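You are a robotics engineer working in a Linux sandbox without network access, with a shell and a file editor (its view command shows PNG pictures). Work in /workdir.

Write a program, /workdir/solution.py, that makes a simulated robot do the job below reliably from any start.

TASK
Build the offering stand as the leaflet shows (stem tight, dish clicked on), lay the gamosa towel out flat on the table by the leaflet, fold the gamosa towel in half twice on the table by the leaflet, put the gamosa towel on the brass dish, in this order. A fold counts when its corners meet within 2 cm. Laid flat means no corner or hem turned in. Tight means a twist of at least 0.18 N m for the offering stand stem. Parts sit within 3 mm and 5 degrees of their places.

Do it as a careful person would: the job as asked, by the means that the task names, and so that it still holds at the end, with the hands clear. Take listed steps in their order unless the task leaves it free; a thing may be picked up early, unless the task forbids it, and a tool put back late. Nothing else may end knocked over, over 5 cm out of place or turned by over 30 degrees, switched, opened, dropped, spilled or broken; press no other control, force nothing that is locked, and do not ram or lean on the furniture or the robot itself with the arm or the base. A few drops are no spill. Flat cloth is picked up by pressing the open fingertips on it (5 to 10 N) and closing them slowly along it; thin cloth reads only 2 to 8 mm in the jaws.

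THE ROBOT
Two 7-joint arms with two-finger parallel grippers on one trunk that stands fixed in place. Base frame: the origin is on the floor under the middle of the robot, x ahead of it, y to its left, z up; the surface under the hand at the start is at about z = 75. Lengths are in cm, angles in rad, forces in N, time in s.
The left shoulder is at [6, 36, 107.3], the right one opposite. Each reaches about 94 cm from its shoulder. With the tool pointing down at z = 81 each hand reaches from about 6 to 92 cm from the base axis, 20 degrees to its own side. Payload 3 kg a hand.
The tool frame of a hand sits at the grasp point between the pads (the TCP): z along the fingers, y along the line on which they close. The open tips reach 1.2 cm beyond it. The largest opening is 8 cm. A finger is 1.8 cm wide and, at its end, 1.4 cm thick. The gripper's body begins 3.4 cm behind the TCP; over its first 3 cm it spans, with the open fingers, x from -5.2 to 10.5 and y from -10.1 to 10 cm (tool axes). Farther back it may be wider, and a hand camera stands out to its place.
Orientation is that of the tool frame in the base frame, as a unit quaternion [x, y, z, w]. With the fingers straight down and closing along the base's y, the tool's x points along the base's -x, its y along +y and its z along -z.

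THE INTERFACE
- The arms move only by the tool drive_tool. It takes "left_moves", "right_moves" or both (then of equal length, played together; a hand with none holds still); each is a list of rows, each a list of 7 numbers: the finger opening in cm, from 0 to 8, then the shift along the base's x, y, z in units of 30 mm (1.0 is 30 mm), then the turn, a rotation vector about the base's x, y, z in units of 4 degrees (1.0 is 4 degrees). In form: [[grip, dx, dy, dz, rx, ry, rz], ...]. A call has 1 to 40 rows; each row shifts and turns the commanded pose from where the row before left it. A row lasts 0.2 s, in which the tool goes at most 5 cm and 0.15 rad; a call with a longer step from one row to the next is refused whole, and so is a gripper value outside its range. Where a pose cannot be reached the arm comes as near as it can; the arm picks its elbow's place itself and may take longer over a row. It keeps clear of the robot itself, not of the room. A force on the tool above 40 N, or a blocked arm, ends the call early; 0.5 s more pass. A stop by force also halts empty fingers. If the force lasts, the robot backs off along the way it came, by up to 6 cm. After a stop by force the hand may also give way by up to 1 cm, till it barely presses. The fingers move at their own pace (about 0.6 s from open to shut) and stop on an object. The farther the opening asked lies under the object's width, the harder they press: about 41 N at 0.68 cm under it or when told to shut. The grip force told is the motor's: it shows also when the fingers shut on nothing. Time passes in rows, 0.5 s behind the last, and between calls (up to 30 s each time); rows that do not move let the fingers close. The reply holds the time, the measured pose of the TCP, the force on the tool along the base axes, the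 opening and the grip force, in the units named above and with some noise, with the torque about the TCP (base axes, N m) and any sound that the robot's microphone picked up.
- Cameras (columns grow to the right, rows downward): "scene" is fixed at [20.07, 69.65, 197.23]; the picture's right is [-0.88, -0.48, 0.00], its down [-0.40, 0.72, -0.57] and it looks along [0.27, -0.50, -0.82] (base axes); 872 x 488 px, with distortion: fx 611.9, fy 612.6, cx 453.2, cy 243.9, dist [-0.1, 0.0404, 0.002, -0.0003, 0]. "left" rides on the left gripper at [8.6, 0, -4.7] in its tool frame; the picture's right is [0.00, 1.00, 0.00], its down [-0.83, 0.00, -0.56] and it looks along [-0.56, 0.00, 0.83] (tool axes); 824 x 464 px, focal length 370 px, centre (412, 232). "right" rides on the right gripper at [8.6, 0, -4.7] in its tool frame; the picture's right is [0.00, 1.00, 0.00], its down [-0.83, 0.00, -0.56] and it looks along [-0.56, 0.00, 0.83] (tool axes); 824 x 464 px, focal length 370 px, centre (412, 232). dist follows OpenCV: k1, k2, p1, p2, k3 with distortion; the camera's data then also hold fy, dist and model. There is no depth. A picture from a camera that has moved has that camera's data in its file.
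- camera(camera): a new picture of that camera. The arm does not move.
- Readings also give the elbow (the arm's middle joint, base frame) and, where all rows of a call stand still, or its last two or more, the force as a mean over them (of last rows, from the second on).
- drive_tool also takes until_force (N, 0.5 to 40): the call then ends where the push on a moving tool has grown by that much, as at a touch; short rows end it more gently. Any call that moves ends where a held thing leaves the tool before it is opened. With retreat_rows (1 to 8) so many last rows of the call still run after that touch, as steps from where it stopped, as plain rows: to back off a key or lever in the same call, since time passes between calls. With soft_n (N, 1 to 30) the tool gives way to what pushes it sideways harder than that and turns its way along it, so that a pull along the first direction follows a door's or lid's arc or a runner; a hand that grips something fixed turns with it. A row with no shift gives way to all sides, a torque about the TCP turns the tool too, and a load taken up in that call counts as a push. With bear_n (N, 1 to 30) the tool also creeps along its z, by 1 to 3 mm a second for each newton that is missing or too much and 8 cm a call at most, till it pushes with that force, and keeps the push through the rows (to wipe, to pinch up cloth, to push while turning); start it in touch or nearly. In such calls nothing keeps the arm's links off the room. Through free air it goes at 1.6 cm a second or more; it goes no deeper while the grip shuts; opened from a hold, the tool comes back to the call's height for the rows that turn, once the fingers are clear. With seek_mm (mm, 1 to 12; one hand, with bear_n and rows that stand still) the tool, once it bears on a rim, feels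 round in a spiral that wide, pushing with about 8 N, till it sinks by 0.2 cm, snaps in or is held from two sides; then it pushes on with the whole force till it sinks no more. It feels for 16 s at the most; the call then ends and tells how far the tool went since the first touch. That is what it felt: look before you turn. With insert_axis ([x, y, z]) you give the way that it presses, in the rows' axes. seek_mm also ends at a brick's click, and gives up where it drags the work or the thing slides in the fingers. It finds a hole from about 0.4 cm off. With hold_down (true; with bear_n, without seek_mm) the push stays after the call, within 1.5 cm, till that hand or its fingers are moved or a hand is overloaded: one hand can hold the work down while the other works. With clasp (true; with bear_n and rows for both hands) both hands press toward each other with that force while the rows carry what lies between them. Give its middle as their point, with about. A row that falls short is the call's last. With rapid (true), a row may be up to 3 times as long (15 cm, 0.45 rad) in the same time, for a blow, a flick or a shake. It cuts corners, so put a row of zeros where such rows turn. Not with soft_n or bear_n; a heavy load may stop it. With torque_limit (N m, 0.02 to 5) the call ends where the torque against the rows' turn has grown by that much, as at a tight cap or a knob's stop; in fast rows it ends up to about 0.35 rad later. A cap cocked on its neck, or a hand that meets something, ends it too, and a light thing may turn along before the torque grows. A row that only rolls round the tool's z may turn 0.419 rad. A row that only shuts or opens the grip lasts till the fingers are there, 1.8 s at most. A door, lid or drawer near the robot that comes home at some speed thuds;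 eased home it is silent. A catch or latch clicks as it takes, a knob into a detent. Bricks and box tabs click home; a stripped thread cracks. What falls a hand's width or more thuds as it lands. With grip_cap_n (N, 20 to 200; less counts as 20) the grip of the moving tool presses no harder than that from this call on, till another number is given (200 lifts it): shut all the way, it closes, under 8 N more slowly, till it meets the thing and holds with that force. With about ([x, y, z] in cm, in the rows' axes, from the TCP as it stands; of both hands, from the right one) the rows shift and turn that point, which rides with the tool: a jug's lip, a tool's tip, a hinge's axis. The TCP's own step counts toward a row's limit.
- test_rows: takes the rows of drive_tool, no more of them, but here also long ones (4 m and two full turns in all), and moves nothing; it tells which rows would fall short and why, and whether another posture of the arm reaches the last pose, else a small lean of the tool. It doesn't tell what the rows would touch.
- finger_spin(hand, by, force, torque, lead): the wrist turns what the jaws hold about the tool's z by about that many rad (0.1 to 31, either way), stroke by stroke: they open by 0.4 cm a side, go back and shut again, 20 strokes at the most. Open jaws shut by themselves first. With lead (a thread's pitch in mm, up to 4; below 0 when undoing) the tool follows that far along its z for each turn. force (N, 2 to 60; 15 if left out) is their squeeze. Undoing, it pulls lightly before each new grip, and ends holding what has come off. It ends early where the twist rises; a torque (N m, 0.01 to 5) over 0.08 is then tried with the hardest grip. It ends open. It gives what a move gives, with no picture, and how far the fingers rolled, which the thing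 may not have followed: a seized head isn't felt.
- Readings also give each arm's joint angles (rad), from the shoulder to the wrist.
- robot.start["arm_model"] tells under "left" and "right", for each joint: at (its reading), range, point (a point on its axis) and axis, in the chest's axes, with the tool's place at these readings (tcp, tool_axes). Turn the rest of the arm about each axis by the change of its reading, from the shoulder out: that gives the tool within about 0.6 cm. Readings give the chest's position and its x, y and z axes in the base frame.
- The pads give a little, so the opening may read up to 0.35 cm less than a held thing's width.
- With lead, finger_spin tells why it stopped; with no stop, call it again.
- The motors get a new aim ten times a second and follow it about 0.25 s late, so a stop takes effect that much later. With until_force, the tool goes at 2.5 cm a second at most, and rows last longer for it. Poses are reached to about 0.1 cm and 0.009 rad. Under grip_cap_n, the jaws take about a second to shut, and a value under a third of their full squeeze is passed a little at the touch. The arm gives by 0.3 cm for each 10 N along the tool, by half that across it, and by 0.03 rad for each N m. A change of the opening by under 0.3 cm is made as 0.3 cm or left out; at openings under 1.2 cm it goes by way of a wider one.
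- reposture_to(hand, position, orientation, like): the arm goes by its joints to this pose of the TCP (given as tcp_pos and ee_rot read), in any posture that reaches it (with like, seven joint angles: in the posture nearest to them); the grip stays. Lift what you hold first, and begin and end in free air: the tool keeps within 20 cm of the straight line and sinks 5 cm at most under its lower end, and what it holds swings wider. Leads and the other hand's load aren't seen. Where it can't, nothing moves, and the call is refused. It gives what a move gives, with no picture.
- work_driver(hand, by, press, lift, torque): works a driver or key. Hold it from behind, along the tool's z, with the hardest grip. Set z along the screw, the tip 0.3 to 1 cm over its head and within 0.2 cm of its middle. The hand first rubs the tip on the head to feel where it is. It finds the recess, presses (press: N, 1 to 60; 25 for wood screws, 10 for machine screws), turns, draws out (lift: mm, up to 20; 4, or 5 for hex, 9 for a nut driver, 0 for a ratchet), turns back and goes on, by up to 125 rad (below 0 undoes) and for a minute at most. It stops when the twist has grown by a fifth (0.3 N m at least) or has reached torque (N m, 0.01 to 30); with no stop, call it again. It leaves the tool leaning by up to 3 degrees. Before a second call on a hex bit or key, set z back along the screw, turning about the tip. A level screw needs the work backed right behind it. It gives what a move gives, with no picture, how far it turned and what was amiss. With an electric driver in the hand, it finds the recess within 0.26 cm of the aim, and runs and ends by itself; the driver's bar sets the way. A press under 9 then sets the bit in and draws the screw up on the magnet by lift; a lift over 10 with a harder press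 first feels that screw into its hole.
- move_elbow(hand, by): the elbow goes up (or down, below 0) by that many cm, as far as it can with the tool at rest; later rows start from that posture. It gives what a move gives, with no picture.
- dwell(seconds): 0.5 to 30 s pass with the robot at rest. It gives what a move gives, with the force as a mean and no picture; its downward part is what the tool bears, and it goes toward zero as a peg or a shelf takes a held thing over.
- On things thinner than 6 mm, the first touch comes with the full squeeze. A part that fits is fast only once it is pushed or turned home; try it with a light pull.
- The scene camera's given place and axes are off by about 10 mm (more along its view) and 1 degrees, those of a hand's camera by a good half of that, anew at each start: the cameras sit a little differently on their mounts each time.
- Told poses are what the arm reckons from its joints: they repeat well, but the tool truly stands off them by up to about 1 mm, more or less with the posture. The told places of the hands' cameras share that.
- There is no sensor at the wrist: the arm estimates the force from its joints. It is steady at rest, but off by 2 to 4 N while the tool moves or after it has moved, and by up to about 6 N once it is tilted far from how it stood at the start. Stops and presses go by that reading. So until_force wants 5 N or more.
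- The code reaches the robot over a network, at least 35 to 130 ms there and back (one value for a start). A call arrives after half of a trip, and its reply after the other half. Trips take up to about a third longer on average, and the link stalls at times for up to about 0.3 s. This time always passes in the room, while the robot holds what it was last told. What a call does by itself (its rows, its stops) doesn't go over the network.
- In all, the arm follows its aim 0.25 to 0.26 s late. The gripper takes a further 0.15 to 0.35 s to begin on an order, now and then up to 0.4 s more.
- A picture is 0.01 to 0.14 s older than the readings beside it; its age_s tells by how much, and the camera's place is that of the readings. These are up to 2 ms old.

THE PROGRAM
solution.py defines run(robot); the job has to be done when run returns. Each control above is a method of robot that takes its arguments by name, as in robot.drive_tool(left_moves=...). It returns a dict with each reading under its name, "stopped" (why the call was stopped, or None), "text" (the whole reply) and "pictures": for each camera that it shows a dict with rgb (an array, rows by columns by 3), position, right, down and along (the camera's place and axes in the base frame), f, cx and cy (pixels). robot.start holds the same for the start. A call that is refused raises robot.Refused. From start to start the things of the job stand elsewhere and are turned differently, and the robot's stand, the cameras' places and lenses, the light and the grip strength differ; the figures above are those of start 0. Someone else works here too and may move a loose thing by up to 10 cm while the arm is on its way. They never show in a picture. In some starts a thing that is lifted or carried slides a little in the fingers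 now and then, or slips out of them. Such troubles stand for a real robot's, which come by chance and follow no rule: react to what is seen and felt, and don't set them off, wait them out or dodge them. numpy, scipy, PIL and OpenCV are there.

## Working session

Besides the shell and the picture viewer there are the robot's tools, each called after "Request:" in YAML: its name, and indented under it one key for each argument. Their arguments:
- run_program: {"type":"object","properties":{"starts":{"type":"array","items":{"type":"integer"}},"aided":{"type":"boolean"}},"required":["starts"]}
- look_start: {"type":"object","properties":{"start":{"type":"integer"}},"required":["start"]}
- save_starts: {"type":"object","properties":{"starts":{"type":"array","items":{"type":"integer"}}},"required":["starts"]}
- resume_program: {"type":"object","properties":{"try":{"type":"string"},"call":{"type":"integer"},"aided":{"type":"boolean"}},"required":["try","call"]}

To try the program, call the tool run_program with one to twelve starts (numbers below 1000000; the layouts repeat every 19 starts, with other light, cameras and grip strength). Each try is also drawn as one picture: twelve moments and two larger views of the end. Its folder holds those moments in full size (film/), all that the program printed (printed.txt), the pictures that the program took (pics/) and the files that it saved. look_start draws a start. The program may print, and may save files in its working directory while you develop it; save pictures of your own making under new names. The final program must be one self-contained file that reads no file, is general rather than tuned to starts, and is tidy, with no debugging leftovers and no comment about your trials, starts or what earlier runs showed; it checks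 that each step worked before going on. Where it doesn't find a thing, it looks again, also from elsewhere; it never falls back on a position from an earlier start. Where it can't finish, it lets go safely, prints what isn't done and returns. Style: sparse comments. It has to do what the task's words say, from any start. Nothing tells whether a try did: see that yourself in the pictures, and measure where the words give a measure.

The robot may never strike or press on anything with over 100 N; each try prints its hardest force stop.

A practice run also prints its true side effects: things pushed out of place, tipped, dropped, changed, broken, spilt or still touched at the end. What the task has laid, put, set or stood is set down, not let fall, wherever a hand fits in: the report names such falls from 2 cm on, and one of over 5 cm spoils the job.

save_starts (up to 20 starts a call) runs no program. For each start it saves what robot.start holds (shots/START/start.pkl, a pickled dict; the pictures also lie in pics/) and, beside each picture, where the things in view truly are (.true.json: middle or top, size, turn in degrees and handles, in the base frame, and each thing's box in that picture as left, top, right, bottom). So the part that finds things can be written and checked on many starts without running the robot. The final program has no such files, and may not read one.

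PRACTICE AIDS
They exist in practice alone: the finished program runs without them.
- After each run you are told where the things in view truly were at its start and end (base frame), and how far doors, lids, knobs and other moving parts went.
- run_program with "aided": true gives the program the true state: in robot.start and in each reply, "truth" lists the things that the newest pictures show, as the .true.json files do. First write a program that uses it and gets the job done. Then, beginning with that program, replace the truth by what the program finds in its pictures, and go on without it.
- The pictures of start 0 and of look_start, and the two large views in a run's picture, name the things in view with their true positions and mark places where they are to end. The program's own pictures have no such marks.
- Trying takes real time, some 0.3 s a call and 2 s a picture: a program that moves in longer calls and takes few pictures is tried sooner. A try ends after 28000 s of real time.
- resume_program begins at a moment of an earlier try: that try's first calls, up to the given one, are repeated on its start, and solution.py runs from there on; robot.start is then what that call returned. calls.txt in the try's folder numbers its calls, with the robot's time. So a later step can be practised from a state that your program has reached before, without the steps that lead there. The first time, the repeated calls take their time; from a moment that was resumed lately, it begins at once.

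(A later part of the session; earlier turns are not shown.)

View /workdir/tmp/a.png

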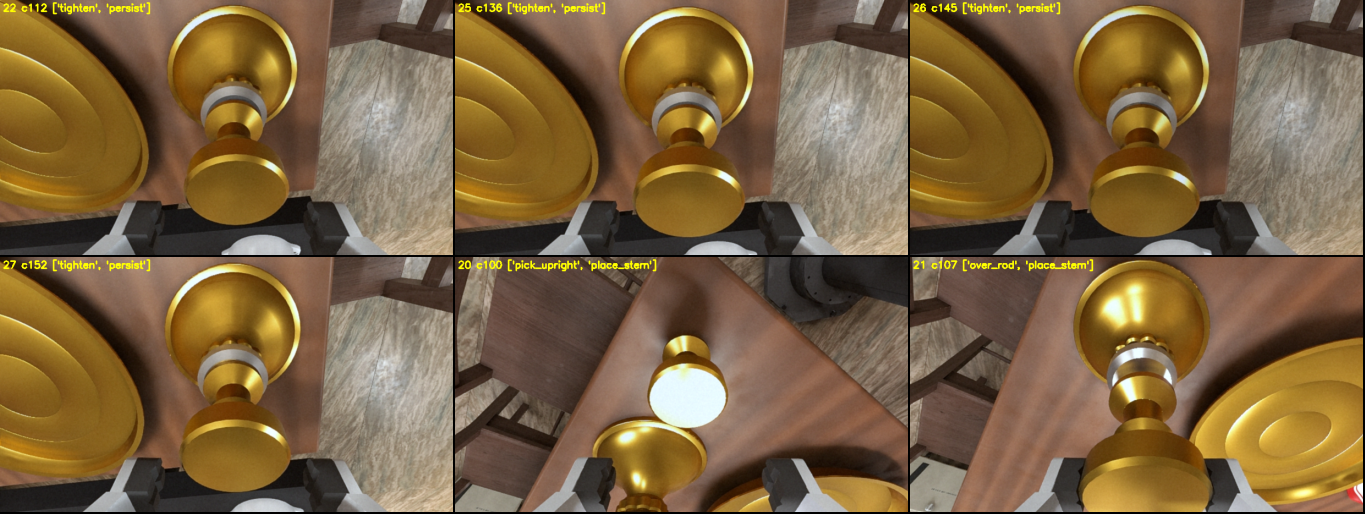

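```bash
cd /workdir/dev; wc -l src/*.py; cat src/a_motion.py src/b_view.py
```

```text
  298 src/a_motion.py
  160 src/b_view.py
   34 src/c_survey.py
  115 src/d_parts.py
  380 src/e_stand.py
  134 src/f_cloth.py
  432 src/g_towel.py
   16 src/h_run.py
 1569 total
"""Builds the offering stand, lays the gamosa flat, folds it twice and puts it on the dish.

After a first survey everything is reckoned in the table's frame: the origin lies under the middle
of its near edge, x points to the leaflet, y to the left. Lengths are in cm.
"""
import itertools
import math
from contextlib import suppress
from math import radians as rad

import cv2
import numpy as np
from scipy.optimize import least_squares, minimize
from scipy.spatial.transform import Rotation

TABLE = 75.0
HALF_WIDTH = 42.0
LEAFLET = 37.8
TIP = 1.23
CAMERA_AT = np.array([8.6, 0.0, -4.7])
CAMERA_LEAN = rad(34.2)
PAD_CORNER = np.array([0.9, 4.92, 0.92])
FINGER_ROW = 320
UP = np.array([0.0, 0.0, 1.0])
DOWN = np.diag([-1.0, 1.0, -1.0])


class Trouble(Exception):
    """A step did not work out and may be tried again."""


class Slip(Trouble):
    """Something left the fingers."""


class Stuck(Exception):
    """The job cannot go on."""


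def norm(v):
    return float(np.linalg.norm(v))


def unit(v):
    return np.asarray(v, float) / max(norm(v), 1e-9)


def at(xy, z):
    xy = np.asarray(xy, float)[..., :2]
    return np.concatenate([xy, np.full_like(xy[..., :1], z)], -1)


def heading(angle):
    return np.stack([np.cos(angle), np.sin(angle)], -1)


def around(count):
    return heading(np.arange(count) * math.tau / count)


def angle_of(v):
    return math.atan2(v[1], v[0])


def left_of(v):
    return np.array([-v[1], v[0]])


def wrap(angle, near=0.0):
    return near + (angle - near + math.pi) % math.tau - math.pi


def turned(vector):
    return Rotation.from_rotvec(vector).as_matrix()


def grid(low, high, step):
    return np.stack(np.meshgrid(*(np.arange(a, b + step / 2, step) for a, b in zip(low, high)), indexing='ij'), -1)


def ramp(value, low, high):
    return np.clip((value - low) / (high - low), 0, 1)


class Pose:
    """A TCP place, a yaw (from the camera toward the fingers) and a lean (the level vector, in rad, that the fingers point to)."""

    def __init__(self, pos, yaw, lean=(0.0, 0.0)):
        self.pos, self.yaw, self.lean = np.array(pos, float), float(yaw), np.array(lean, float)

    @classmethod
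    def of(cls, pos, rot, near):
        lean = unit(rot[:2, 2]) * math.acos(np.clip(-rot[2, 2], -1, 1))
        rest = cls(pos, 0, lean).rot.T @ rot
        return cls(pos, wrap(-math.atan2(rest[1, 0], rest[0, 0]), near), lean)

    @property
    def rot(self):
        return turned([self.lean[1], -self.lean[0], 0]) @ turned(UP * self.yaw) @ DOWN

    def to(self, pos):
        return Pose(pos, self.yaw, self.lean)

    def moved(self, shift):
        return self.to(self.pos + shift)

    def level(self, z):
        return self.to(at(self.pos, z))

    def toward(self, other, part):
        return Pose(*(a + (b - a) * part for a, b in
                      ((self.pos, other.pos), (self.yaw, other.yaw), (self.lean, other.lean))))


def viewpoint(eye, yaw, tilt):
    """The pose that puts the hand camera at eye, looking tilt away from straight down toward yaw."""
    pose = Pose(eye, yaw, heading(yaw) * (tilt - CAMERA_LEAN))
    return pose.moved(-pose.rot @ CAMERA_AT)


class Hand:
    def __init__(self, rig, name):
        self.rig, self.name = rig, name
        self.side = 1 if name == 'left' else -1
        self.grip, self.yaw = 8.0, 0.0
        self.mount, self.balance, self.bias = np.zeros(6), np.ones(3), np.zeros(3)

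    def reading(self, key):
        return self.rig.state[f'{self.name}_{key}']

    @property
    def pos(self):
        return self.rig.local(self.reading('tcp_pos')) + self.bias

    @property
    def rot(self):
        return self.rig.axes.T @ Rotation.from_quat(self.reading('ee_rot')).as_matrix()

    @property
    def pose(self):
        return Pose.of(self.pos, self.rot, self.yaw)

    @property
    def gap(self):
        return self.reading('finger_gap')

    @property
    def force(self):
        return self.rig.axes.T @ self.rig.state.get(f'{self.name}_mean force', self.reading('force'))

    @property
    def shoulder(self):
        return self.rig.local([6.0, 36.0 * self.side, 107.3])

    def bearing(self, pos):
        return angle_of(pos[:2] - self.shoulder[:2])

    def easy_yaw(self, pos):
        """The yaw at which the wrist is in the middle of its range."""
        return self.bearing(pos) - self.side * rad(45)

    def stretch(self, pose):
        """How far the wrist is from the shoulder; the arm spans about 72."""
        axis = pose.rot[:, 2]
        offset = pose.pos - 20.7 * axis - self.shoulder
        return math.hypot(offset @ axis, norm(np.cross(offset, axis)) - 8.8)

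    def reaching(self, pose, limit=68.0, out=None):
        """The pose, leant away from the shoulder or in a given direction as far as the reach needs."""
        out = heading(self.bearing(pose.pos)) if out is None else out
        for extra in np.radians(np.arange(0, 70, 2)):
            leant = Pose(pose.pos, pose.yaw, pose.lean + out * extra)
            if self.stretch(leant) < limit:
                break
        return leant

    def move(self, *way, **options):
        return self.rig.move({self: way}, **options)

    def can(self, *way):
        return self.rig.can({self: way})

    def way_to(self, pose, height):
        now = self.pose
        return now.level(max(now.pos[2], height)), pose.level(max(pose.pos[2], height)), pose

    def rise(self, z):
        """Goes up to z, giving up some of its lean and yaw where the arm needs that."""
        now = self.pose
        if now.pos[2] > z - 0.5:
            return
        for ease, shift in itertools.product((0, 0.25, 0.6, 1), (0, 6, -6)):
            goal = now.toward(Pose(now.pos, self.easy_yaw(now.pos)), ease).to(at(now.pos[:2] + shift * heading(self.bearing(now.pos)), z))
            if self.can(goal):
                return self.move(goal, step=3)
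        self.rig.call('move_elbow', hand=self.name, by=10)
        self.move(now.level(z))

    def straighten(self, place, z=104):
        """Lifts the hand and brings the arm to its usual posture over a place."""
        self.rise(z - 2)
        pose = Pose(at(place, z), self.easy_yaw(place))
        pose = self.reaching(pose.moved(at(heading(self.bearing(place)), 0) * max(40 - self.stretch(pose), 0)))
        self.rig.call('reposture_to', hand=self.name, position=(self.rig.origin + self.rig.axes @ pose.pos).tolist(),
                      orientation=Rotation.from_matrix(self.rig.axes @ pose.rot).as_quat().tolist(),
                      like=[0.1, 0.0, 0.1, 2.0, 0.0, 1.1, -0.8])
        self.yaw = pose.yaw

    def park(self):
        self.straighten(self.rig.local([42, 42 * self.side, 0]), 114)

    def settle(self, pose):
        for _ in range(3):
            self.move(pose, step=2)
            if norm(self.pos - pose.pos) < 0.06:
                break

    def touch(self, shift, force=5, step=0.4):
        """Moves until something is felt; tells whether it was."""
        return bool(self.move(self.pose.moved(shift), step=step, until_force=force)['stopped'])

    def stay(self, rows=1, **options):
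        return self.rig.drive({self: [[self.grip] + [0.0] * 6] * rows}, **options)

    def open(self, grip):
        self.grip = grip
        return self.stay()

    def look(self):
        picture = self.rig.call('camera', camera=self.name)['pictures'][self.name]
        return View(picture, self)


class Rig:
    def __init__(self, robot):
        self.robot, self.state = robot, robot.start
        self.origin, self.axes = np.zeros(3), np.eye(3)
        self.left, self.right = self.hands = Hand(self, 'left'), Hand(self, 'right')

    def local(self, point):
        return (np.asarray(point, float) - self.origin) @ self.axes

    def adopt_frame(self, origin, yaw):
        self.origin, self.axes = at(origin, 0), turned(UP * yaw)
        for hand in self.hands:
            hand.yaw -= yaw

    def call(self, control, **arguments):
        try:
            reply = getattr(self.robot, control)(**arguments)
        except self.robot.Refused as refusal:
            raise Trouble(f'{control} was refused: {refusal}')
        if 'left_tcp_pos' in reply:
            self.state = reply
        return reply

    def row(self, grip, a, b):
        spin = Rotation.from_matrix(b.rot @ a.rot.T).as_rotvec(degrees=True)
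        return [float(v) for v in (grip, *self.axes @ (b.pos - a.pos) / 3, *self.axes @ spin / 4)]

    def paths(self, ways, step, turn):
        paths = {hand: [hand.pose] for hand in ways}
        for goals in zip(*ways.values()):
            legs = [(path, path[-1], goal) for path, goal in zip(paths.values(), goals)]
            count = max(math.ceil(max(norm(b.pos - a.pos) / step, (abs(b.yaw - a.yaw) + norm(b.lean - a.lean)) / turn) - 0.01)
                        for _, a, b in legs)
            for path, a, b in legs:
                path += [a.toward(b, (i + 1) / count) for i in range(count)]
        return {hand: path if len(path) > 1 else path * 2 for hand, path in paths.items()}

    def rows(self, paths):
        return {hand: [self.row(hand.grip, a, b) for a, b in zip(path, path[1:])] for hand, path in paths.items()}

    def can(self, ways):
        rows = self.rows(self.paths(ways, 25, 0.7))
        return 'fall short' not in self.call('test_rows', **{f'{hand.name}_moves': rows[hand] for hand in rows})['text']

    def drive(self, rows, **options):
        reply = self.call('drive_tool', **{f'{hand.name}_moves': rows[hand] for hand in rows}, **options)
        stop = reply['stopped'] or ''
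        if 'left the tool' in stop:
            raise Slip('it slipped out of the fingers')
        if 'passed its limit' in stop or 'blocked' in stop:
            raise Trouble('the arm met something')
        if 'out of reach' in reply['text']:
            raise Trouble('a pose was out of reach')
        return reply

    def move(self, ways, step=4.0, turn=0.14, **options):
        paths = self.paths(ways, step, turn)
        for first in range(0, len(next(iter(paths.values()))) - 1, 40):
            part = {hand: path[first:first + 41] for hand, path in paths.items()}
            for hand, path in part.items():
                hand.yaw = (min(pose.yaw for pose in path) + max(pose.yaw for pose in path)) / 2
            reply = self.drive(self.rows(part), **options)
            if reply['stopped']:
                break
        return reply


class View:
    """A hand camera's picture, with its pose corrected for how the camera sits on its mount."""

    def __init__(self, picture, hand):
        self.raw = np.ascontiguousarray(picture['rgb'], np.uint8)
        self.told_eye = hand.rig.local(picture['position']) + hand.bias
        self.told_axes = hand.rig.axes.T @ np.array([picture[key] for key in ('right', 'down', 'along')], float).T
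        self.focal, self.centre = picture['f'], np.array([picture['cx'], picture['cy']]) - 0.5
        self.remount(hand.mount)
        self.rebalance(hand.balance)

    def remount(self, mount):
        self.eye = self.told_eye + self.told_axes @ mount[:3]
        self.axes = self.told_axes @ turned(mount[3:])

    def rebalance(self, balance):
        self.rgb = cv2.GaussianBlur(np.minimum(self.raw * balance, 255).astype(np.float32), (0, 0), 0.6)

    def pixels(self, points):
        local = (np.asarray(points, float) - self.eye) @ self.axes
        return local[..., :2] / np.maximum(local[..., 2:], 1e-3) * self.focal + self.centre

    def rays(self, pixels):
        flat = (np.asarray(pixels, float) - self.centre) / self.focal
        rays = np.concatenate([flat, np.ones_like(flat[..., :1])], -1) @ self.axes.T
        return rays / np.linalg.norm(rays, axis=-1, keepdims=True)

    def clear(self, pixels, floor=FINGER_ROW):
        """Whether pixels lie in the picture and above the band that the fingers travel in."""
        u, v = pixels[..., 0], pixels[..., 1]
        height, width = self.raw.shape[:2]
        return (u > 2) & (u < width - 3) & (v > 2) & (v < min(floor, height - 3))

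    def colours(self, pixels):
        pixels = pixels.astype(np.float32)
        colours = cv2.remap(self.rgb, pixels.reshape(len(pixels), -1, 2), None, cv2.INTER_LINEAR, borderMode=cv2.BORDER_REPLICATE)
        return colours.reshape(pixels.shape[:-1] + (3,))

    def sample(self, points, floor=FINGER_ROW):
        pixels = self.pixels(points)
        return self.colours(pixels), self.clear(pixels, floor)


def steepest_rise(profile):
    rise = np.maximum(np.diff(profile), 0)
    first = max(rise.argmax() - 2, 0)
    weights = rise[first:first + 5] + 1e-6
    return first + 0.5 + weights @ np.arange(len(weights)) / weights.sum()


def find_pads(views):
    """The outer tip corners of the two open pads in the picture, and the colour of the grey fingers beside them."""
    stack = np.array([view.raw for view in views])
    colour, brightest = stack.mean(0), cv2.GaussianBlur(stack.max((0, 3)).astype(np.float32), (0, 0), 0.8)
    grey = colour.max(2)
    dark = (brightest < 1.5 * np.percentile(brightest[340:], 6) + 12).astype(np.uint8)
    dark[:280] = 0
    count, labels, stats, middles = cv2.connectedComponentsWithStats(cv2.morphologyEx(dark, cv2.MORPH_OPEN, np.ones((9, 9))))
    corners, greys = [], []
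    for side in (-1, 1):
        pad = max(range(1, count), key=lambda i: stats[i, 4] * ((middles[i, 0] - views[0].centre[0]) * side > 0))
        rows, columns = np.nonzero(labels == pad)
        top = int(np.percentile(rows, 2))
        lines = np.arange(top + 8, min(top + 38, rows.max()))
        rough = [side * (side * columns[rows == v]).max() for v in lines]
        edge = np.polyfit(lines, [u + side * (steepest_rise(grey[v, u + side * np.arange(-5, 7)]) - 5)
                                  for u, v in zip(rough, lines)], 1)
        tip = np.median([top + 4 - steepest_rise(grey[top + 4 - np.arange(14), int(np.polyval(edge, top)) - side * i])
                         for i in range(10, 28)])
        corners.append([np.polyval(edge, tip), tip])
        greys += [colour[v, u + side * 9] for u, v in zip(rough, lines)]
    return np.array(corners), np.median(greys, 0)


def match_features(views):
    sift = cv2.SIFT_create(2500, contrastThreshold=0.02)
    features, pairs = [], []
    for view in views:
        points, looks = sift.detectAndCompute(cv2.cvtColor(view.raw[:FINGER_ROW], cv2.COLOR_RGB2GRAY), None)
        features.append((view, np.array([point.pt for point in points]) - 0.25, looks))
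    for (a, pixels_a, looks_a), (b, pixels_b, looks_b) in itertools.combinations(features, 2):
        good = [(best.queryIdx, best.trainIdx) for best, second in cv2.BFMatcher().knnMatch(looks_a, looks_b, k=2)
                if best.distance < 0.8 * second.distance]
        if good and norm(a.told_eye - b.told_eye) > 2:
            first, second = np.array(good).T
            pairs.append((a, b, pixels_a[first], pixels_b[second]))
    return pairs


def calibrate(hand, views):
    """Finds the camera's white balance and its offset on its mount, with the hand still at the last view.

    The offset puts the pads where they are seen and makes the sight lines of matching features meet.
    """
    corners, grey = find_pads(views)
    pads = hand.pos + (PAD_CORNER * [[1, -1, 1], [1, 1, 1]]) @ hand.rot.T
    pairs = match_features(views)

    def misses(mount):
        for view in views:
            view.remount(mount)
        out = []
        for a, b, pixels_a, pixels_b in pairs:
            base, ray_a, ray_b = unit(b.eye - a.eye), a.rays(pixels_a), b.rays(pixels_b)
            plane_a, plane_b = np.cross(base, ray_a), np.cross(base, ray_b)
            out.append((plane_a * ray_b).sum(1) * a.focal / np.sqrt((plane_a ** 2 + plane_b ** 2).sum(1)))
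        return np.concatenate(out)

    def costs(mount):
        seen = misses(mount)[keep] / noise
        return np.concatenate([np.arcsinh(seen) * math.sqrt(60 / max(len(seen), 60)),
                               (views[-1].pixels(pads) - corners).ravel() / 0.7, mount / usual])

    mount, usual = np.zeros(6), np.array([0.5, 0.5, 1.0, 0.01, 0.01, 0.01])
    for gate, noise in ((0, 1.0), (12, 2.0), (4, 0.8), (1.5, 0.4)):
        keep = abs(misses(mount)) < gate
        mount = least_squares(costs, mount, x_scale=usual).x
    hand.mount, hand.balance = mount, grey.max() / grey
    for view in views:
        view.remount(hand.mount)
        view.rebalance(hand.balance)


def chroma(colours):
    """Log ratios of green to red and of blue to green, and the log brightness."""
    logs = np.log(colours + 6)
    return logs[..., 1] - logs[..., 0], logs[..., 2] - logs[..., 1], logs[..., 0]


def find_table(views):
    """The middle of the table's near edge and the table's yaw, from where its wood ends in all views."""
    step = 0.5
    points = grid((-20, -100), (140, 100), step)
    slopes, counts = np.zeros(points.shape, np.float32), np.full(points.shape[:2], 1.5, np.float32)
    for view in views:
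        colours, clear = view.sample(at(points, TABLE))
        green, _, light = chroma(colours)
        wood = cv2.GaussianBlur(0.7 * light - 4 * green, (0, 0), 1)
        clear = cv2.erode(clear.astype(np.uint8), np.ones((5, 5)))
        slopes += np.tanh(np.stack(np.gradient(wood), -1) / 0.1) * clear[..., None]
        counts += clear
    slopes /= counts[..., None]

    def best_at(yaw):
        axes = np.array([heading(yaw), left_of(heading(yaw))])
        places = grid((-10, -110), (130, 110), step) @ axes
        index = ((places - points[0, 0]) / step)[..., ::-1].astype(np.float32)
        ahead, aside = np.moveaxis(cv2.remap(slopes, index, None, cv2.INTER_LINEAR) @ axes.T, -1, 0)
        half, deep = round(HALF_WIDTH / step), round(LEAFLET / step)
        sides = np.roll(cv2.blur(aside, (1, deep)), -deep // 2, 0)
        score = (cv2.blur(ahead, (2 * half, 1)) + 0.5 * (np.roll(sides, half, 1) - np.roll(sides, -half, 1))
                 - 0.3 * np.roll(cv2.blur(ahead, (half, 1)), -deep, 0))
        best = np.unravel_index(score.argmax(), score.shape)
        return float(score[best]), yaw, places[best]

    _, yaw, _ = max(best_at(yaw) for yaw in np.radians(np.arange(-75, 76, 1.5)))
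    score, yaw, origin = max(best_at(yaw + extra) for extra in np.radians(np.arange(-1, 1.1, 0.25)))
    return origin, yaw, score
```

```bash
cd /workdir/dev; cat src/e_stand.py src/h_run.py
```

```text
def persist(what, step, recover, tries=4):
    trouble = None
    for _ in range(tries):
        try:
            if trouble:
                recover()
            return step()
        except Trouble as error:
            trouble = error
            print(f'Could not {what}: {trouble}.')
    raise Stuck(what)


def hand_points(pose, grip):
    """Points on the outside of the fingers, the gripper and its camera."""
    fingers = [(x, grip / 2 + y, z) for x in (-0.9, 0.9) for y, z in ((0, 1.2), (1.4, 1.2), (1.6, -1), (2.6, -3))]
    body = [(x, y, z) for x in (-3.2, 3.2) for y in (0, 5, 10) for z in (-3.4, -9)] + [(-5.2, 0, -5), (7, 2, -3.4), (10.5, 3, -3.4)]
    half = np.array(fingers + body)
    return pose.pos + np.vstack([half, half * [1, -1, 1]]) @ pose.rot.T


class Stand:
    """Builds the stand with the right hand: foot, petal ring, silver collar, stem, dish."""
    SEAT, ROD_TOP, STEM_TOP, DISH_BASE = 81.4, 85.7, 91.2, 90.05
    HANG = rad(40)

    def __init__(self, rig):
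        self.rig, self.hand = rig, rig.right
        self.dish = Part('dish', brass, [(16.26, 3.5), (15.41, 3.32), (14.53, 1.5), (9.9, 1.38), (4.92, 1.41)], 13.5)
        self.foot = Part('foot', brass, [(7.48, 0.65), (6.75, 1.2)], 7.5)
        self.collar = Part('silver collar', silver, [(2.7, 1.3), (0.52, 2.0)], 2.7)
        self.stem = Stem('stem', brass, [(2.7, 6.5)], 2.7)
        self.ring = Part('petal ring', brass, [(2.7, 0.9), (0.52, 1.2)], 2.7)
        self.loose = [self.dish, self.foot, self.collar, self.stem, self.ring]

    def build(self, views):
        self.rig.left.park()
        self.spot_all(views)
        for what, step in (('put the petal ring on the rod', lambda: self.thread(self.ring, 0.0)),
                           ('put the silver collar on the rod', lambda: self.thread(self.collar, 1.2)),
                           ('put the stem on the rod', self.place_stem),
                           ('screw the stem tight', self.tighten),
                           ('click the dish on', self.mount_dish)):
            persist(what, step, self.recover, 5)

    def others(self, part):
        return [other for other in self.loose if other is not part and other.place is not None]

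    def spot_all(self, views):
        for index, part in enumerate(self.loose):
            known = [other for other in self.loose[:index] if other.place is not None]
            score, place, axis = spot_part(views, part, known, (0, -HALF_WIDTH), (LEAFLET + 8, HALF_WIDTH), 0.25)
            part.place, part.axis = (place, axis) if score > 0.3 else (None, None)

    def sweep(self):
        self.spot_all([overhead(self.hand, np.array(place), 38) for place in ((26, -30), (8, -30), (12, -10), (22, 4))])

    def find(self, part, yaw=None):
        """Looks at a part from straight above, following it if it is no longer where it was."""
        for _ in range(5):
            if part.place is None:
                self.sweep()
                if part.place is None:
                    break
            view = overhead(self.hand, part.place, max(26, 22 + 1.2 * part.radius), yaw)
            for reach in (2, 13):
                score, place, axis = spot_part([view], part, self.others(part), part.place - reach, part.place + reach,
                                               0.12 if part.radius < 4 else 0.25)
                if score > (0.75 if part is self.stem else 0.4):
                    break
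            if axis is None and place is not None:
                base, strength = fit_rims(view, part.rims, at(place, TABLE), 0.7)
                place, score = base[:2], score * (strength > 0.55)
            part.place, part.axis = (place, axis) if score > 0.35 else (None, None)
            if part.place is not None and norm(place - view.eye[:2]) < 2.5:
                return
        raise Trouble(f'the {part.name} was not found')

    def clearance(self, pose, grip, target=None):
        """How far the hand stays from the leaflet and from all parts but the target."""
        points = hand_points(pose, grip)
        shapes = {self.foot: ((7.5, 1.3), (5.5, 3.2), (4, 4.8), (2.7, 16.5)), self.dish: ((16.3, 3.5),), self.stem: ((3.9, 6.6),)}
        gaps = [np.maximum(LEAFLET + 0.3 * (points[:, 2] - TABLE) - points[:, 0], abs(points[:, 1]) - 22)]
        for part in self.others(target):
            distance = np.linalg.norm(points[:, :2] - part.place, axis=1)
            gaps += [np.maximum(distance - radius, points[:, 2] - TABLE - top) for radius, top in shapes.get(part, ((2.7, 2),))]
        return np.min(gaps)

    def top_grasp(self, part, z, grip):
        easy = self.hand.easy_yaw(part.place)
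        poses = [Pose(at(part.place, z), easy + rad(turn)) for turn in range(-120, 121, 6)]
        return max(poses, key=lambda pose: min(self.clearance(pose, grip, part), 2.5) - 0.3 * abs(pose.yaw - easy))

    def close_on(self, grasp, part, low, high):
        hand = self.hand
        hand.move(grasp.moved(-3 * grasp.rot[:, 2]), step=2.5)
        if hand.touch(grasp.pos - hand.pos, force=8, step=0.5):
            raise Trouble(f'a finger came down on something at the {part.name}')
        hand.settle(grasp)
        hand.open(0)
        if not low < hand.gap < high:
            hand.open(7.5 if high > 3 else 3)
            raise Trouble(f'the {part.name} was not between the fingers')

    def pick_upright(self, part, z):
        hand = self.hand
        hand.grip = 7.2
        grasp = self.top_grasp(part, z, hand.grip)
        hand.move(*hand.way_to(grasp.level(z + 6.5), 93))
        base, strength = fit_rims(hand.look(), part.rims, at(part.place, TABLE), 1.2)
        if strength < 0.4 or norm(base[:2] - part.place) > 0.6:
            raise Trouble(f'the {part.name} has moved')
        self.close_on(grasp, part, 4.8, 5.7)
        return hand.pos[2] - TABLE

    def holding(self, part):
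        if self.hand.gap < 0.2 or (part.radius < 4 and self.hand.gap < 4.6):
            raise Trouble(f'the {part.name} is no longer in the fingers')

    def follow_foot(self, view, least=0.4):
        base, strength = fit_rims(view, self.foot.rims, at(self.foot.place, TABLE), 1.0)
        if strength > least:
            self.foot.place = base[:2]
        return strength > least

    def over_rod(self, part, hold, z):
        """Carries a part, held that far above its base, till its hole is over the rod."""
        hand = self.hand
        for _ in range(3):
            yaw = wrap(hand.pose.yaw, hand.easy_yaw(self.foot.place))
            hand.move(*hand.way_to(Pose(at(self.foot.place, z), yaw), z), step=2.5)
            self.holding(part)
            view, before = hand.look(), self.foot.place
            if self.follow_foot(view) and norm(self.foot.place - before) < 0.8:
                base, strength = fit_rims(view, part.rims[-1:], hand.pos - hold * UP, 0.8, floor=464)
                offset = base - hand.pos if strength > 0.3 else np.zeros(3)
                return hand.settle(Pose(at(self.foot.place - offset[:2], z), yaw))
            self.find(self.foot)
        raise Trouble('the foot was not where it was seen')

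    def lower_onto_rod(self, seat, slack, step):
        hand = self.hand
        for seek in (5, 10, None):
            hand.touch(UP * (seat - 1.5 - hand.pos[2]), force=6, step=step)
            if hand.pos[2] < seat - 1:
                break
            if hand.pos[2] < seat + slack:
                return
            if seek:
                hand.stay(5, bear_n=8, seek_mm=seek)
                hand.move(hand.pose.moved(0.1 * UP))
        raise Trouble('it did not go onto the rod')

    def thread(self, part, below):
        hand = self.hand
        self.find(self.foot)
        self.find(part)
        hold = self.pick_upright(part, TABLE + 1.5)
        away = unit(part.place - self.dish.place) * np.clip(20.5 - norm(part.place - self.dish.place), 0, 2.5)
        hand.move(hand.pose.moved(at(away, 0.8)), step=1)
        self.over_rod(part, hold, self.ROD_TOP + hold + 0.9)
        self.lower_onto_rod(self.SEAT + below + hold, 0.8, 0.4)
        self.holding(part)
        hand.open(7)
        self.loose.remove(part)
        hand.move(hand.pose.level(94))

    def free_spot(self, part, poses_at):
        """The pose at which a held part is set down: clear of the edges and of the other parts, and not far off."""
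        options = []
        for spot in grid((6, -36), (32, 0), 2).reshape(-1, 2):
            room = min(norm(spot - other.place) - other.radius - part.radius for other in self.others(part))
            options += [(min(room, 3) + min(self.clearance(pose, 7, part), 2) - 0.04 * norm(spot - part.place)
                         - 0.15 * max(abs(self.hand.stretch(pose) - 51) - 12, 0), spot, pose)
                        for pose in poses_at(spot) if room > 0]
        return sorted(options, key=lambda option: -option[0])

    def set_down(self, pose, height):
        hand = self.hand
        hand.move(*hand.way_to(pose.moved(1.5 * UP), height), step=2.5, turn=0.1)
        hand.touch(-3.5 * UP, force=5, step=0.3)
        hand.open(7.2)
        hand.move(hand.pose.moved(-5 * hand.rot[:, 2]), step=2)

    def raise_stem(self):
        """Takes the lying stem by its head, tips it upright and stands it on the table."""
        hand, stem = self.hand, self.stem
        head = at(stem.place + 2.65 * stem.axis, TABLE + 2.7)
        hand.grip = 7.6
        for yaw, lean in ((angle_of(-stem.axis), rad(22)), (angle_of(stem.axis), rad(43))):
            grasp = Pose(head, wrap(yaw, hand.easy_yaw(head)), -stem.axis * lean)
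            way = hand.way_to(grasp.moved(-8 * grasp.rot[:, 2]), 95)
            for _, spot, upright in self.free_spot(stem, lambda spot: [
                    Pose(at(spot, TABLE + 5.85), grasp.yaw + turn, heading(angle_of(stem.axis) + turn) * (rad(83.5) - lean))
                    for turn in (0, -0.4, 0.4)])[:40:4]:
                carry = grasp.moved(3 * UP), grasp.to(upright.pos + 2.5 * UP), upright.moved(2.5 * UP)
                if hand.can(*way, grasp, *carry, upright, upright.moved(-6 * upright.rot[:, 2])):
                    hand.move(*way)
                    self.close_on(grasp, stem, 5.0, 5.7)
                    hand.move(*carry, step=2, turn=0.1)
                    self.holding(stem)
                    self.set_down(upright, 0)
                    stem.place, stem.axis = spot, None
                    return hand.straighten(spot)
        raise Trouble('the stem is out of reach')

    def place_stem(self):
        hand, stem = self.hand, self.stem
        self.find(stem)
        if stem.axis is not None:
            self.raise_stem()
            self.find(stem)
            if stem.axis is not None:
                raise Trouble('the stem fell over')
        hold = self.pick_upright(stem, TABLE + 6.0)
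        self.over_rod(stem, hold, self.ROD_TOP + hold + 0.8)
        self.lower_onto_rod(self.ROD_TOP - 0.5 + hold, 0.28, 0.2)
        self.holding(stem)
        hand.open(6.6)
        self.loose.remove(stem)

    def tighten(self):
        """Turns the stem stroke by stroke, bearing down so that the foot stays, till two strokes in a row meet the twist."""
        hand, turned_by, firm = self.hand, 0.0, 0
        if hand.pos[2] > 93:
            self.find(self.foot)
        for _ in range(14):
            hand.grip = 6.8
            z = self.STEM_TOP - 0.5 + 0.5 * ramp(turned_by, 26, 0)
            start = Pose(at(self.foot.place, z), hand.easy_yaw(self.foot.place) + rad(125))
            if firm:
                start.yaw = min(start.yaw, hand.pose.yaw + 0.8)
            hand.move(*hand.way_to(start, z + 2.5)[:2], turn=0.14)
            if not self.follow_foot(hand.look()):
                raise Trouble('the foot has moved')
            hand.touch(at(self.foot.place, z) - hand.pos, force=8, step=0.5)
            hand.settle(start.to(at(self.foot.place, z)))
            hand.open(0)
            self.holding(self.stem)
            pose = hand.pose
            reply = hand.move(Pose(pose.pos, pose.yaw - (0.8 if firm else 4.7)), turn=0.1 if firm else 0.3, bear_n=20, torque_limit=0.35)
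            turned_by += pose.yaw - hand.pose.yaw
            firm = firm + 1 if reply['stopped'] else 0
            hand.open(6.8)
            if firm == 2:
                break
        hand.move(hand.pose.level(self.STEM_TOP + 4))
        hand.grip = 2.0
        hand.move(hand.pose.level(self.STEM_TOP + 2.5))
        hand.touch(-2.5 * UP, step=0.2)
        top = hand.pos[2] - TIP
        hand.move(hand.pose.level(100))
        if firm < 2 or abs(top - self.STEM_TOP) > 0.35:
            raise Trouble('the stem is not down on the collar')

    def rim_grasp(self, base, side, tilt=0.0):
        """The fingers astride the slanting wall of a dish whose other side hangs down by tilt."""
        out = heading(side)
        return Pose(base + turned(at(-tilt * left_of(out), 0)) @ at(15.4 * out, 2.95), side - math.pi / 2, out * (tilt - rad(23)))

    def carry_height(self, side):
        return self.STEM_TOP + 7 + 10 * max(heading(side) @ unit(self.dish.place - self.foot.place), 0)

    def tipping_way(self, side):
        """Tips the dish up over its far edge and lifts it: held level, it would pry the fingers open."""
        way = []
        for part in np.linspace(0, 1, 5):
            tilt = part * self.HANG
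            shift = heading(side) * (14.5 * (math.cos(tilt) - 1) + 2.5 * part) - [1.5 * (part > 0), 0]
            way.append(self.rim_grasp(at(self.dish.place + shift, TABLE + 14.5 * math.sin(tilt)), side, tilt))
        return way + [self.rim_grasp(at(self.dish.place + shift - [2, 0], self.carry_height(side)), side, self.HANG)]

    def levelling_way(self, place, side):
        """Brings the hanging dish down over the stem, level by the time that the stem takes its weight."""
        return [self.rim_grasp(at(place, self.STEM_TOP + height), side, part * self.HANG) for part, height in
                ((1, self.carry_height(side) - self.STEM_TOP), (1, 4), (0.75, 3), (0.5, 2.2), (0.25, 1.4), (0, 0.6), (0, -1.3))]

    def place_dish(self):
        hand, dish, foot = self.hand, self.dish, self.foot
        self.find(foot)
        self.find(dish)
        hand.grip = 3.0
        plans = []
        for first, last in itertools.product(np.radians(np.arange(135, 230, 15)), np.radians(np.arange(120, 250, 15))):
            up, down = self.tipping_way(first), self.levelling_way(foot.place, last)
            cost = (sum(max(abs(hand.stretch(pose) - 52) - 14, 0) for pose in (up[0], up[-1], down[0], down[-1]))
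                    + 3 * abs(first - math.pi) + 2 * abs(last - first) + 10 * max(2 - self.clearance(up[0], 3, dish), 0))
            plans.append((cost, last, up, down))
        for _, side, up, down in sorted(plans, key=lambda plan: plan[0])[:12]:
            way = hand.way_to(up[0].moved(-8 * up[0].rot[:, 2]), 98)
            if hand.can(*way, *up, *down):
                break
        else:
            raise Trouble('the dish is out of reach')
        hand.move(*way)
        base, strength = fit_rims(hand.look(), dish.rims, at(dish.place, TABLE), 1.2)
        if strength < 0.4 or norm(base[:2] - dish.place) > 0.6:
            raise Trouble('the dish has moved')
        self.close_on(up[0], dish, 0.3, 0.9)
        hand.move(*up[1:-1], step=1.5, turn=0.07)
        self.dish_swing()
        hand.move(up[-1], down[0], step=2, turn=0.07)
        down = self.levelling_way(foot.place - self.dish_swing(), side)
        hand.move(*down[1:-1], step=1.5, turn=0.1)
        hand.move(down[-1], step=0.4, until_force=16)
        self.loose.remove(dish)
        hand.open(3)
        hand.move(hand.pose.moved(-8 * hand.rot[:, 2]), step=2)

    def dish_swing(self):
        """How far the middle of the held dish has swung aside."""
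        self.holding(self.dish)
        pivot, axes = self.hand.pos, self.hand.rot @ turned([rad(-23), 0, 0]) @ [[0, 1, 0], [1, 0, 0], [0, 0, -1]]
        base, _, strength = fit_held_dish(self.hand.look(), self.dish.rims, pivot, pivot - axes @ [15.4, 0, 2.95], axes)
        if strength < 0.3 or self.hand.gap > 1.0:
            raise Trouble('the dish hangs askew in the fingers')
        return (base - pivot) @ axes[:, 1] * axes[:2, 1] * (strength > 0.42)

    def see_dish(self):
        """Whether the dish is seen level on its stem."""
        view = overhead(self.hand, self.foot.place, 46)
        base, strength = fit_rims(view, self.dish.rims, at(self.foot.place, self.DISH_BASE), 1.5)
        if strength > 0.6:
            self.dish.place = self.foot.place = base[:2]
        return strength > 0.6

    def mount_dish(self):
        """Sets the dish on the stem and presses its middle till it clicks."""
        hand, seated = self.hand, self.DISH_BASE + 1.5 + TIP + 0.2
        if self.dish in self.loose:
            self.place_dish()
        self.see_dish()
        hand.grip = 0
        hand.move(*hand.way_to(Pose(at(self.foot.place, seated + 2.5), hand.easy_yaw(self.foot.place)), 102))
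        if not hand.touch(-3.3 * UP, force=6, step=0.2) or hand.pos[2] < seated - 0.4:
            self.loose.append(self.dish)
            raise Trouble('the dish is not on the stem')
        clicked = hand.pos[2] > seated + 0.3 and 'heard' in hand.stay(5, bear_n=12, seek_mm=8)
        clicked = 'heard' in hand.stay(10, bear_n=29) or clicked
        if not clicked:
            hand.move(hand.pose.moved(0.5 * UP))
            clicked = 'heard' in hand.move(hand.pose.moved(-2.5 * UP), step=0.1, until_force=34)
        hand.move(hand.pose.level(102), step=2)
        hand.open(8)
        if not self.see_dish():
            raise Trouble('the dish does not sit level on the stem')
        if not clicked:
            raise Trouble('no click was heard')

    def recover(self):
        """Sets down what the hand still holds, and looks at the parts anew."""
        hand = self.hand
        if hand.grip == 0 and hand.gap > 0.25:
            pose = hand.pose
            if hand.gap > 3:
                part = self.stem if self.collar not in self.loose else self.collar if self.ring not in self.loose else self.ring
                hand.move(pose.level(max(pose.pos[2], 93.5 if part is self.stem else 88.5)), step=2)
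                pose = self.free_spot(part, lambda spot: [pose.to(at(spot, TABLE + (6 if part is self.stem else 1.5)))])[0][2]
                self.set_down(pose, 0)
            else:
                self.return_dish()
        hand.grip = max(hand.grip, 3)
        hand.rise(102)
        hand.grip = 8
        hand.straighten(np.array([18.0, -24.0]))
        if self.dish in self.loose:
            self.sweep()

    def return_dish(self):
        hand = self.hand
        side = hand.pose.yaw + math.pi / 2
        way = self.tipping_way(side)
        if norm(hand.pos[:2] - way[-1].pos[:2]) > 8 and hand.pos[2] > self.STEM_TOP:
            way = self.tipping_way(np.clip(side, rad(135), rad(210)))
            hand.move(way[-1].to(at(hand.pos, way[-1].pos[2])), way[-1], step=2, turn=0.07)
        hand.move(*[pose for pose in way[:0:-1] if pose.pos[2] < hand.pos[2] + 1], way[0].moved([-1.5, 0, 0.2]), step=1.5, turn=0.07)
        hand.open(3)
        hand.move(hand.pose.moved(-6 * hand.rot[:, 2]), step=2)


def run(robot):
    rig = Rig(robot)
    try:
        views = persist('find the table', lambda: survey(rig), lambda: [hand.park() for hand in rig.hands], 3)
        stand = Stand(rig)
        stand.build(views)
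        rig.right.park()
        Towel(rig, stand.dish.place).serve()
    except (Stuck, Trouble) as step:
        print(f'Not done: {step}, and what follows it.')
    for hand in rig.hands:
        with suppress(Trouble):
            hand.open(8)
            hand.park()
```

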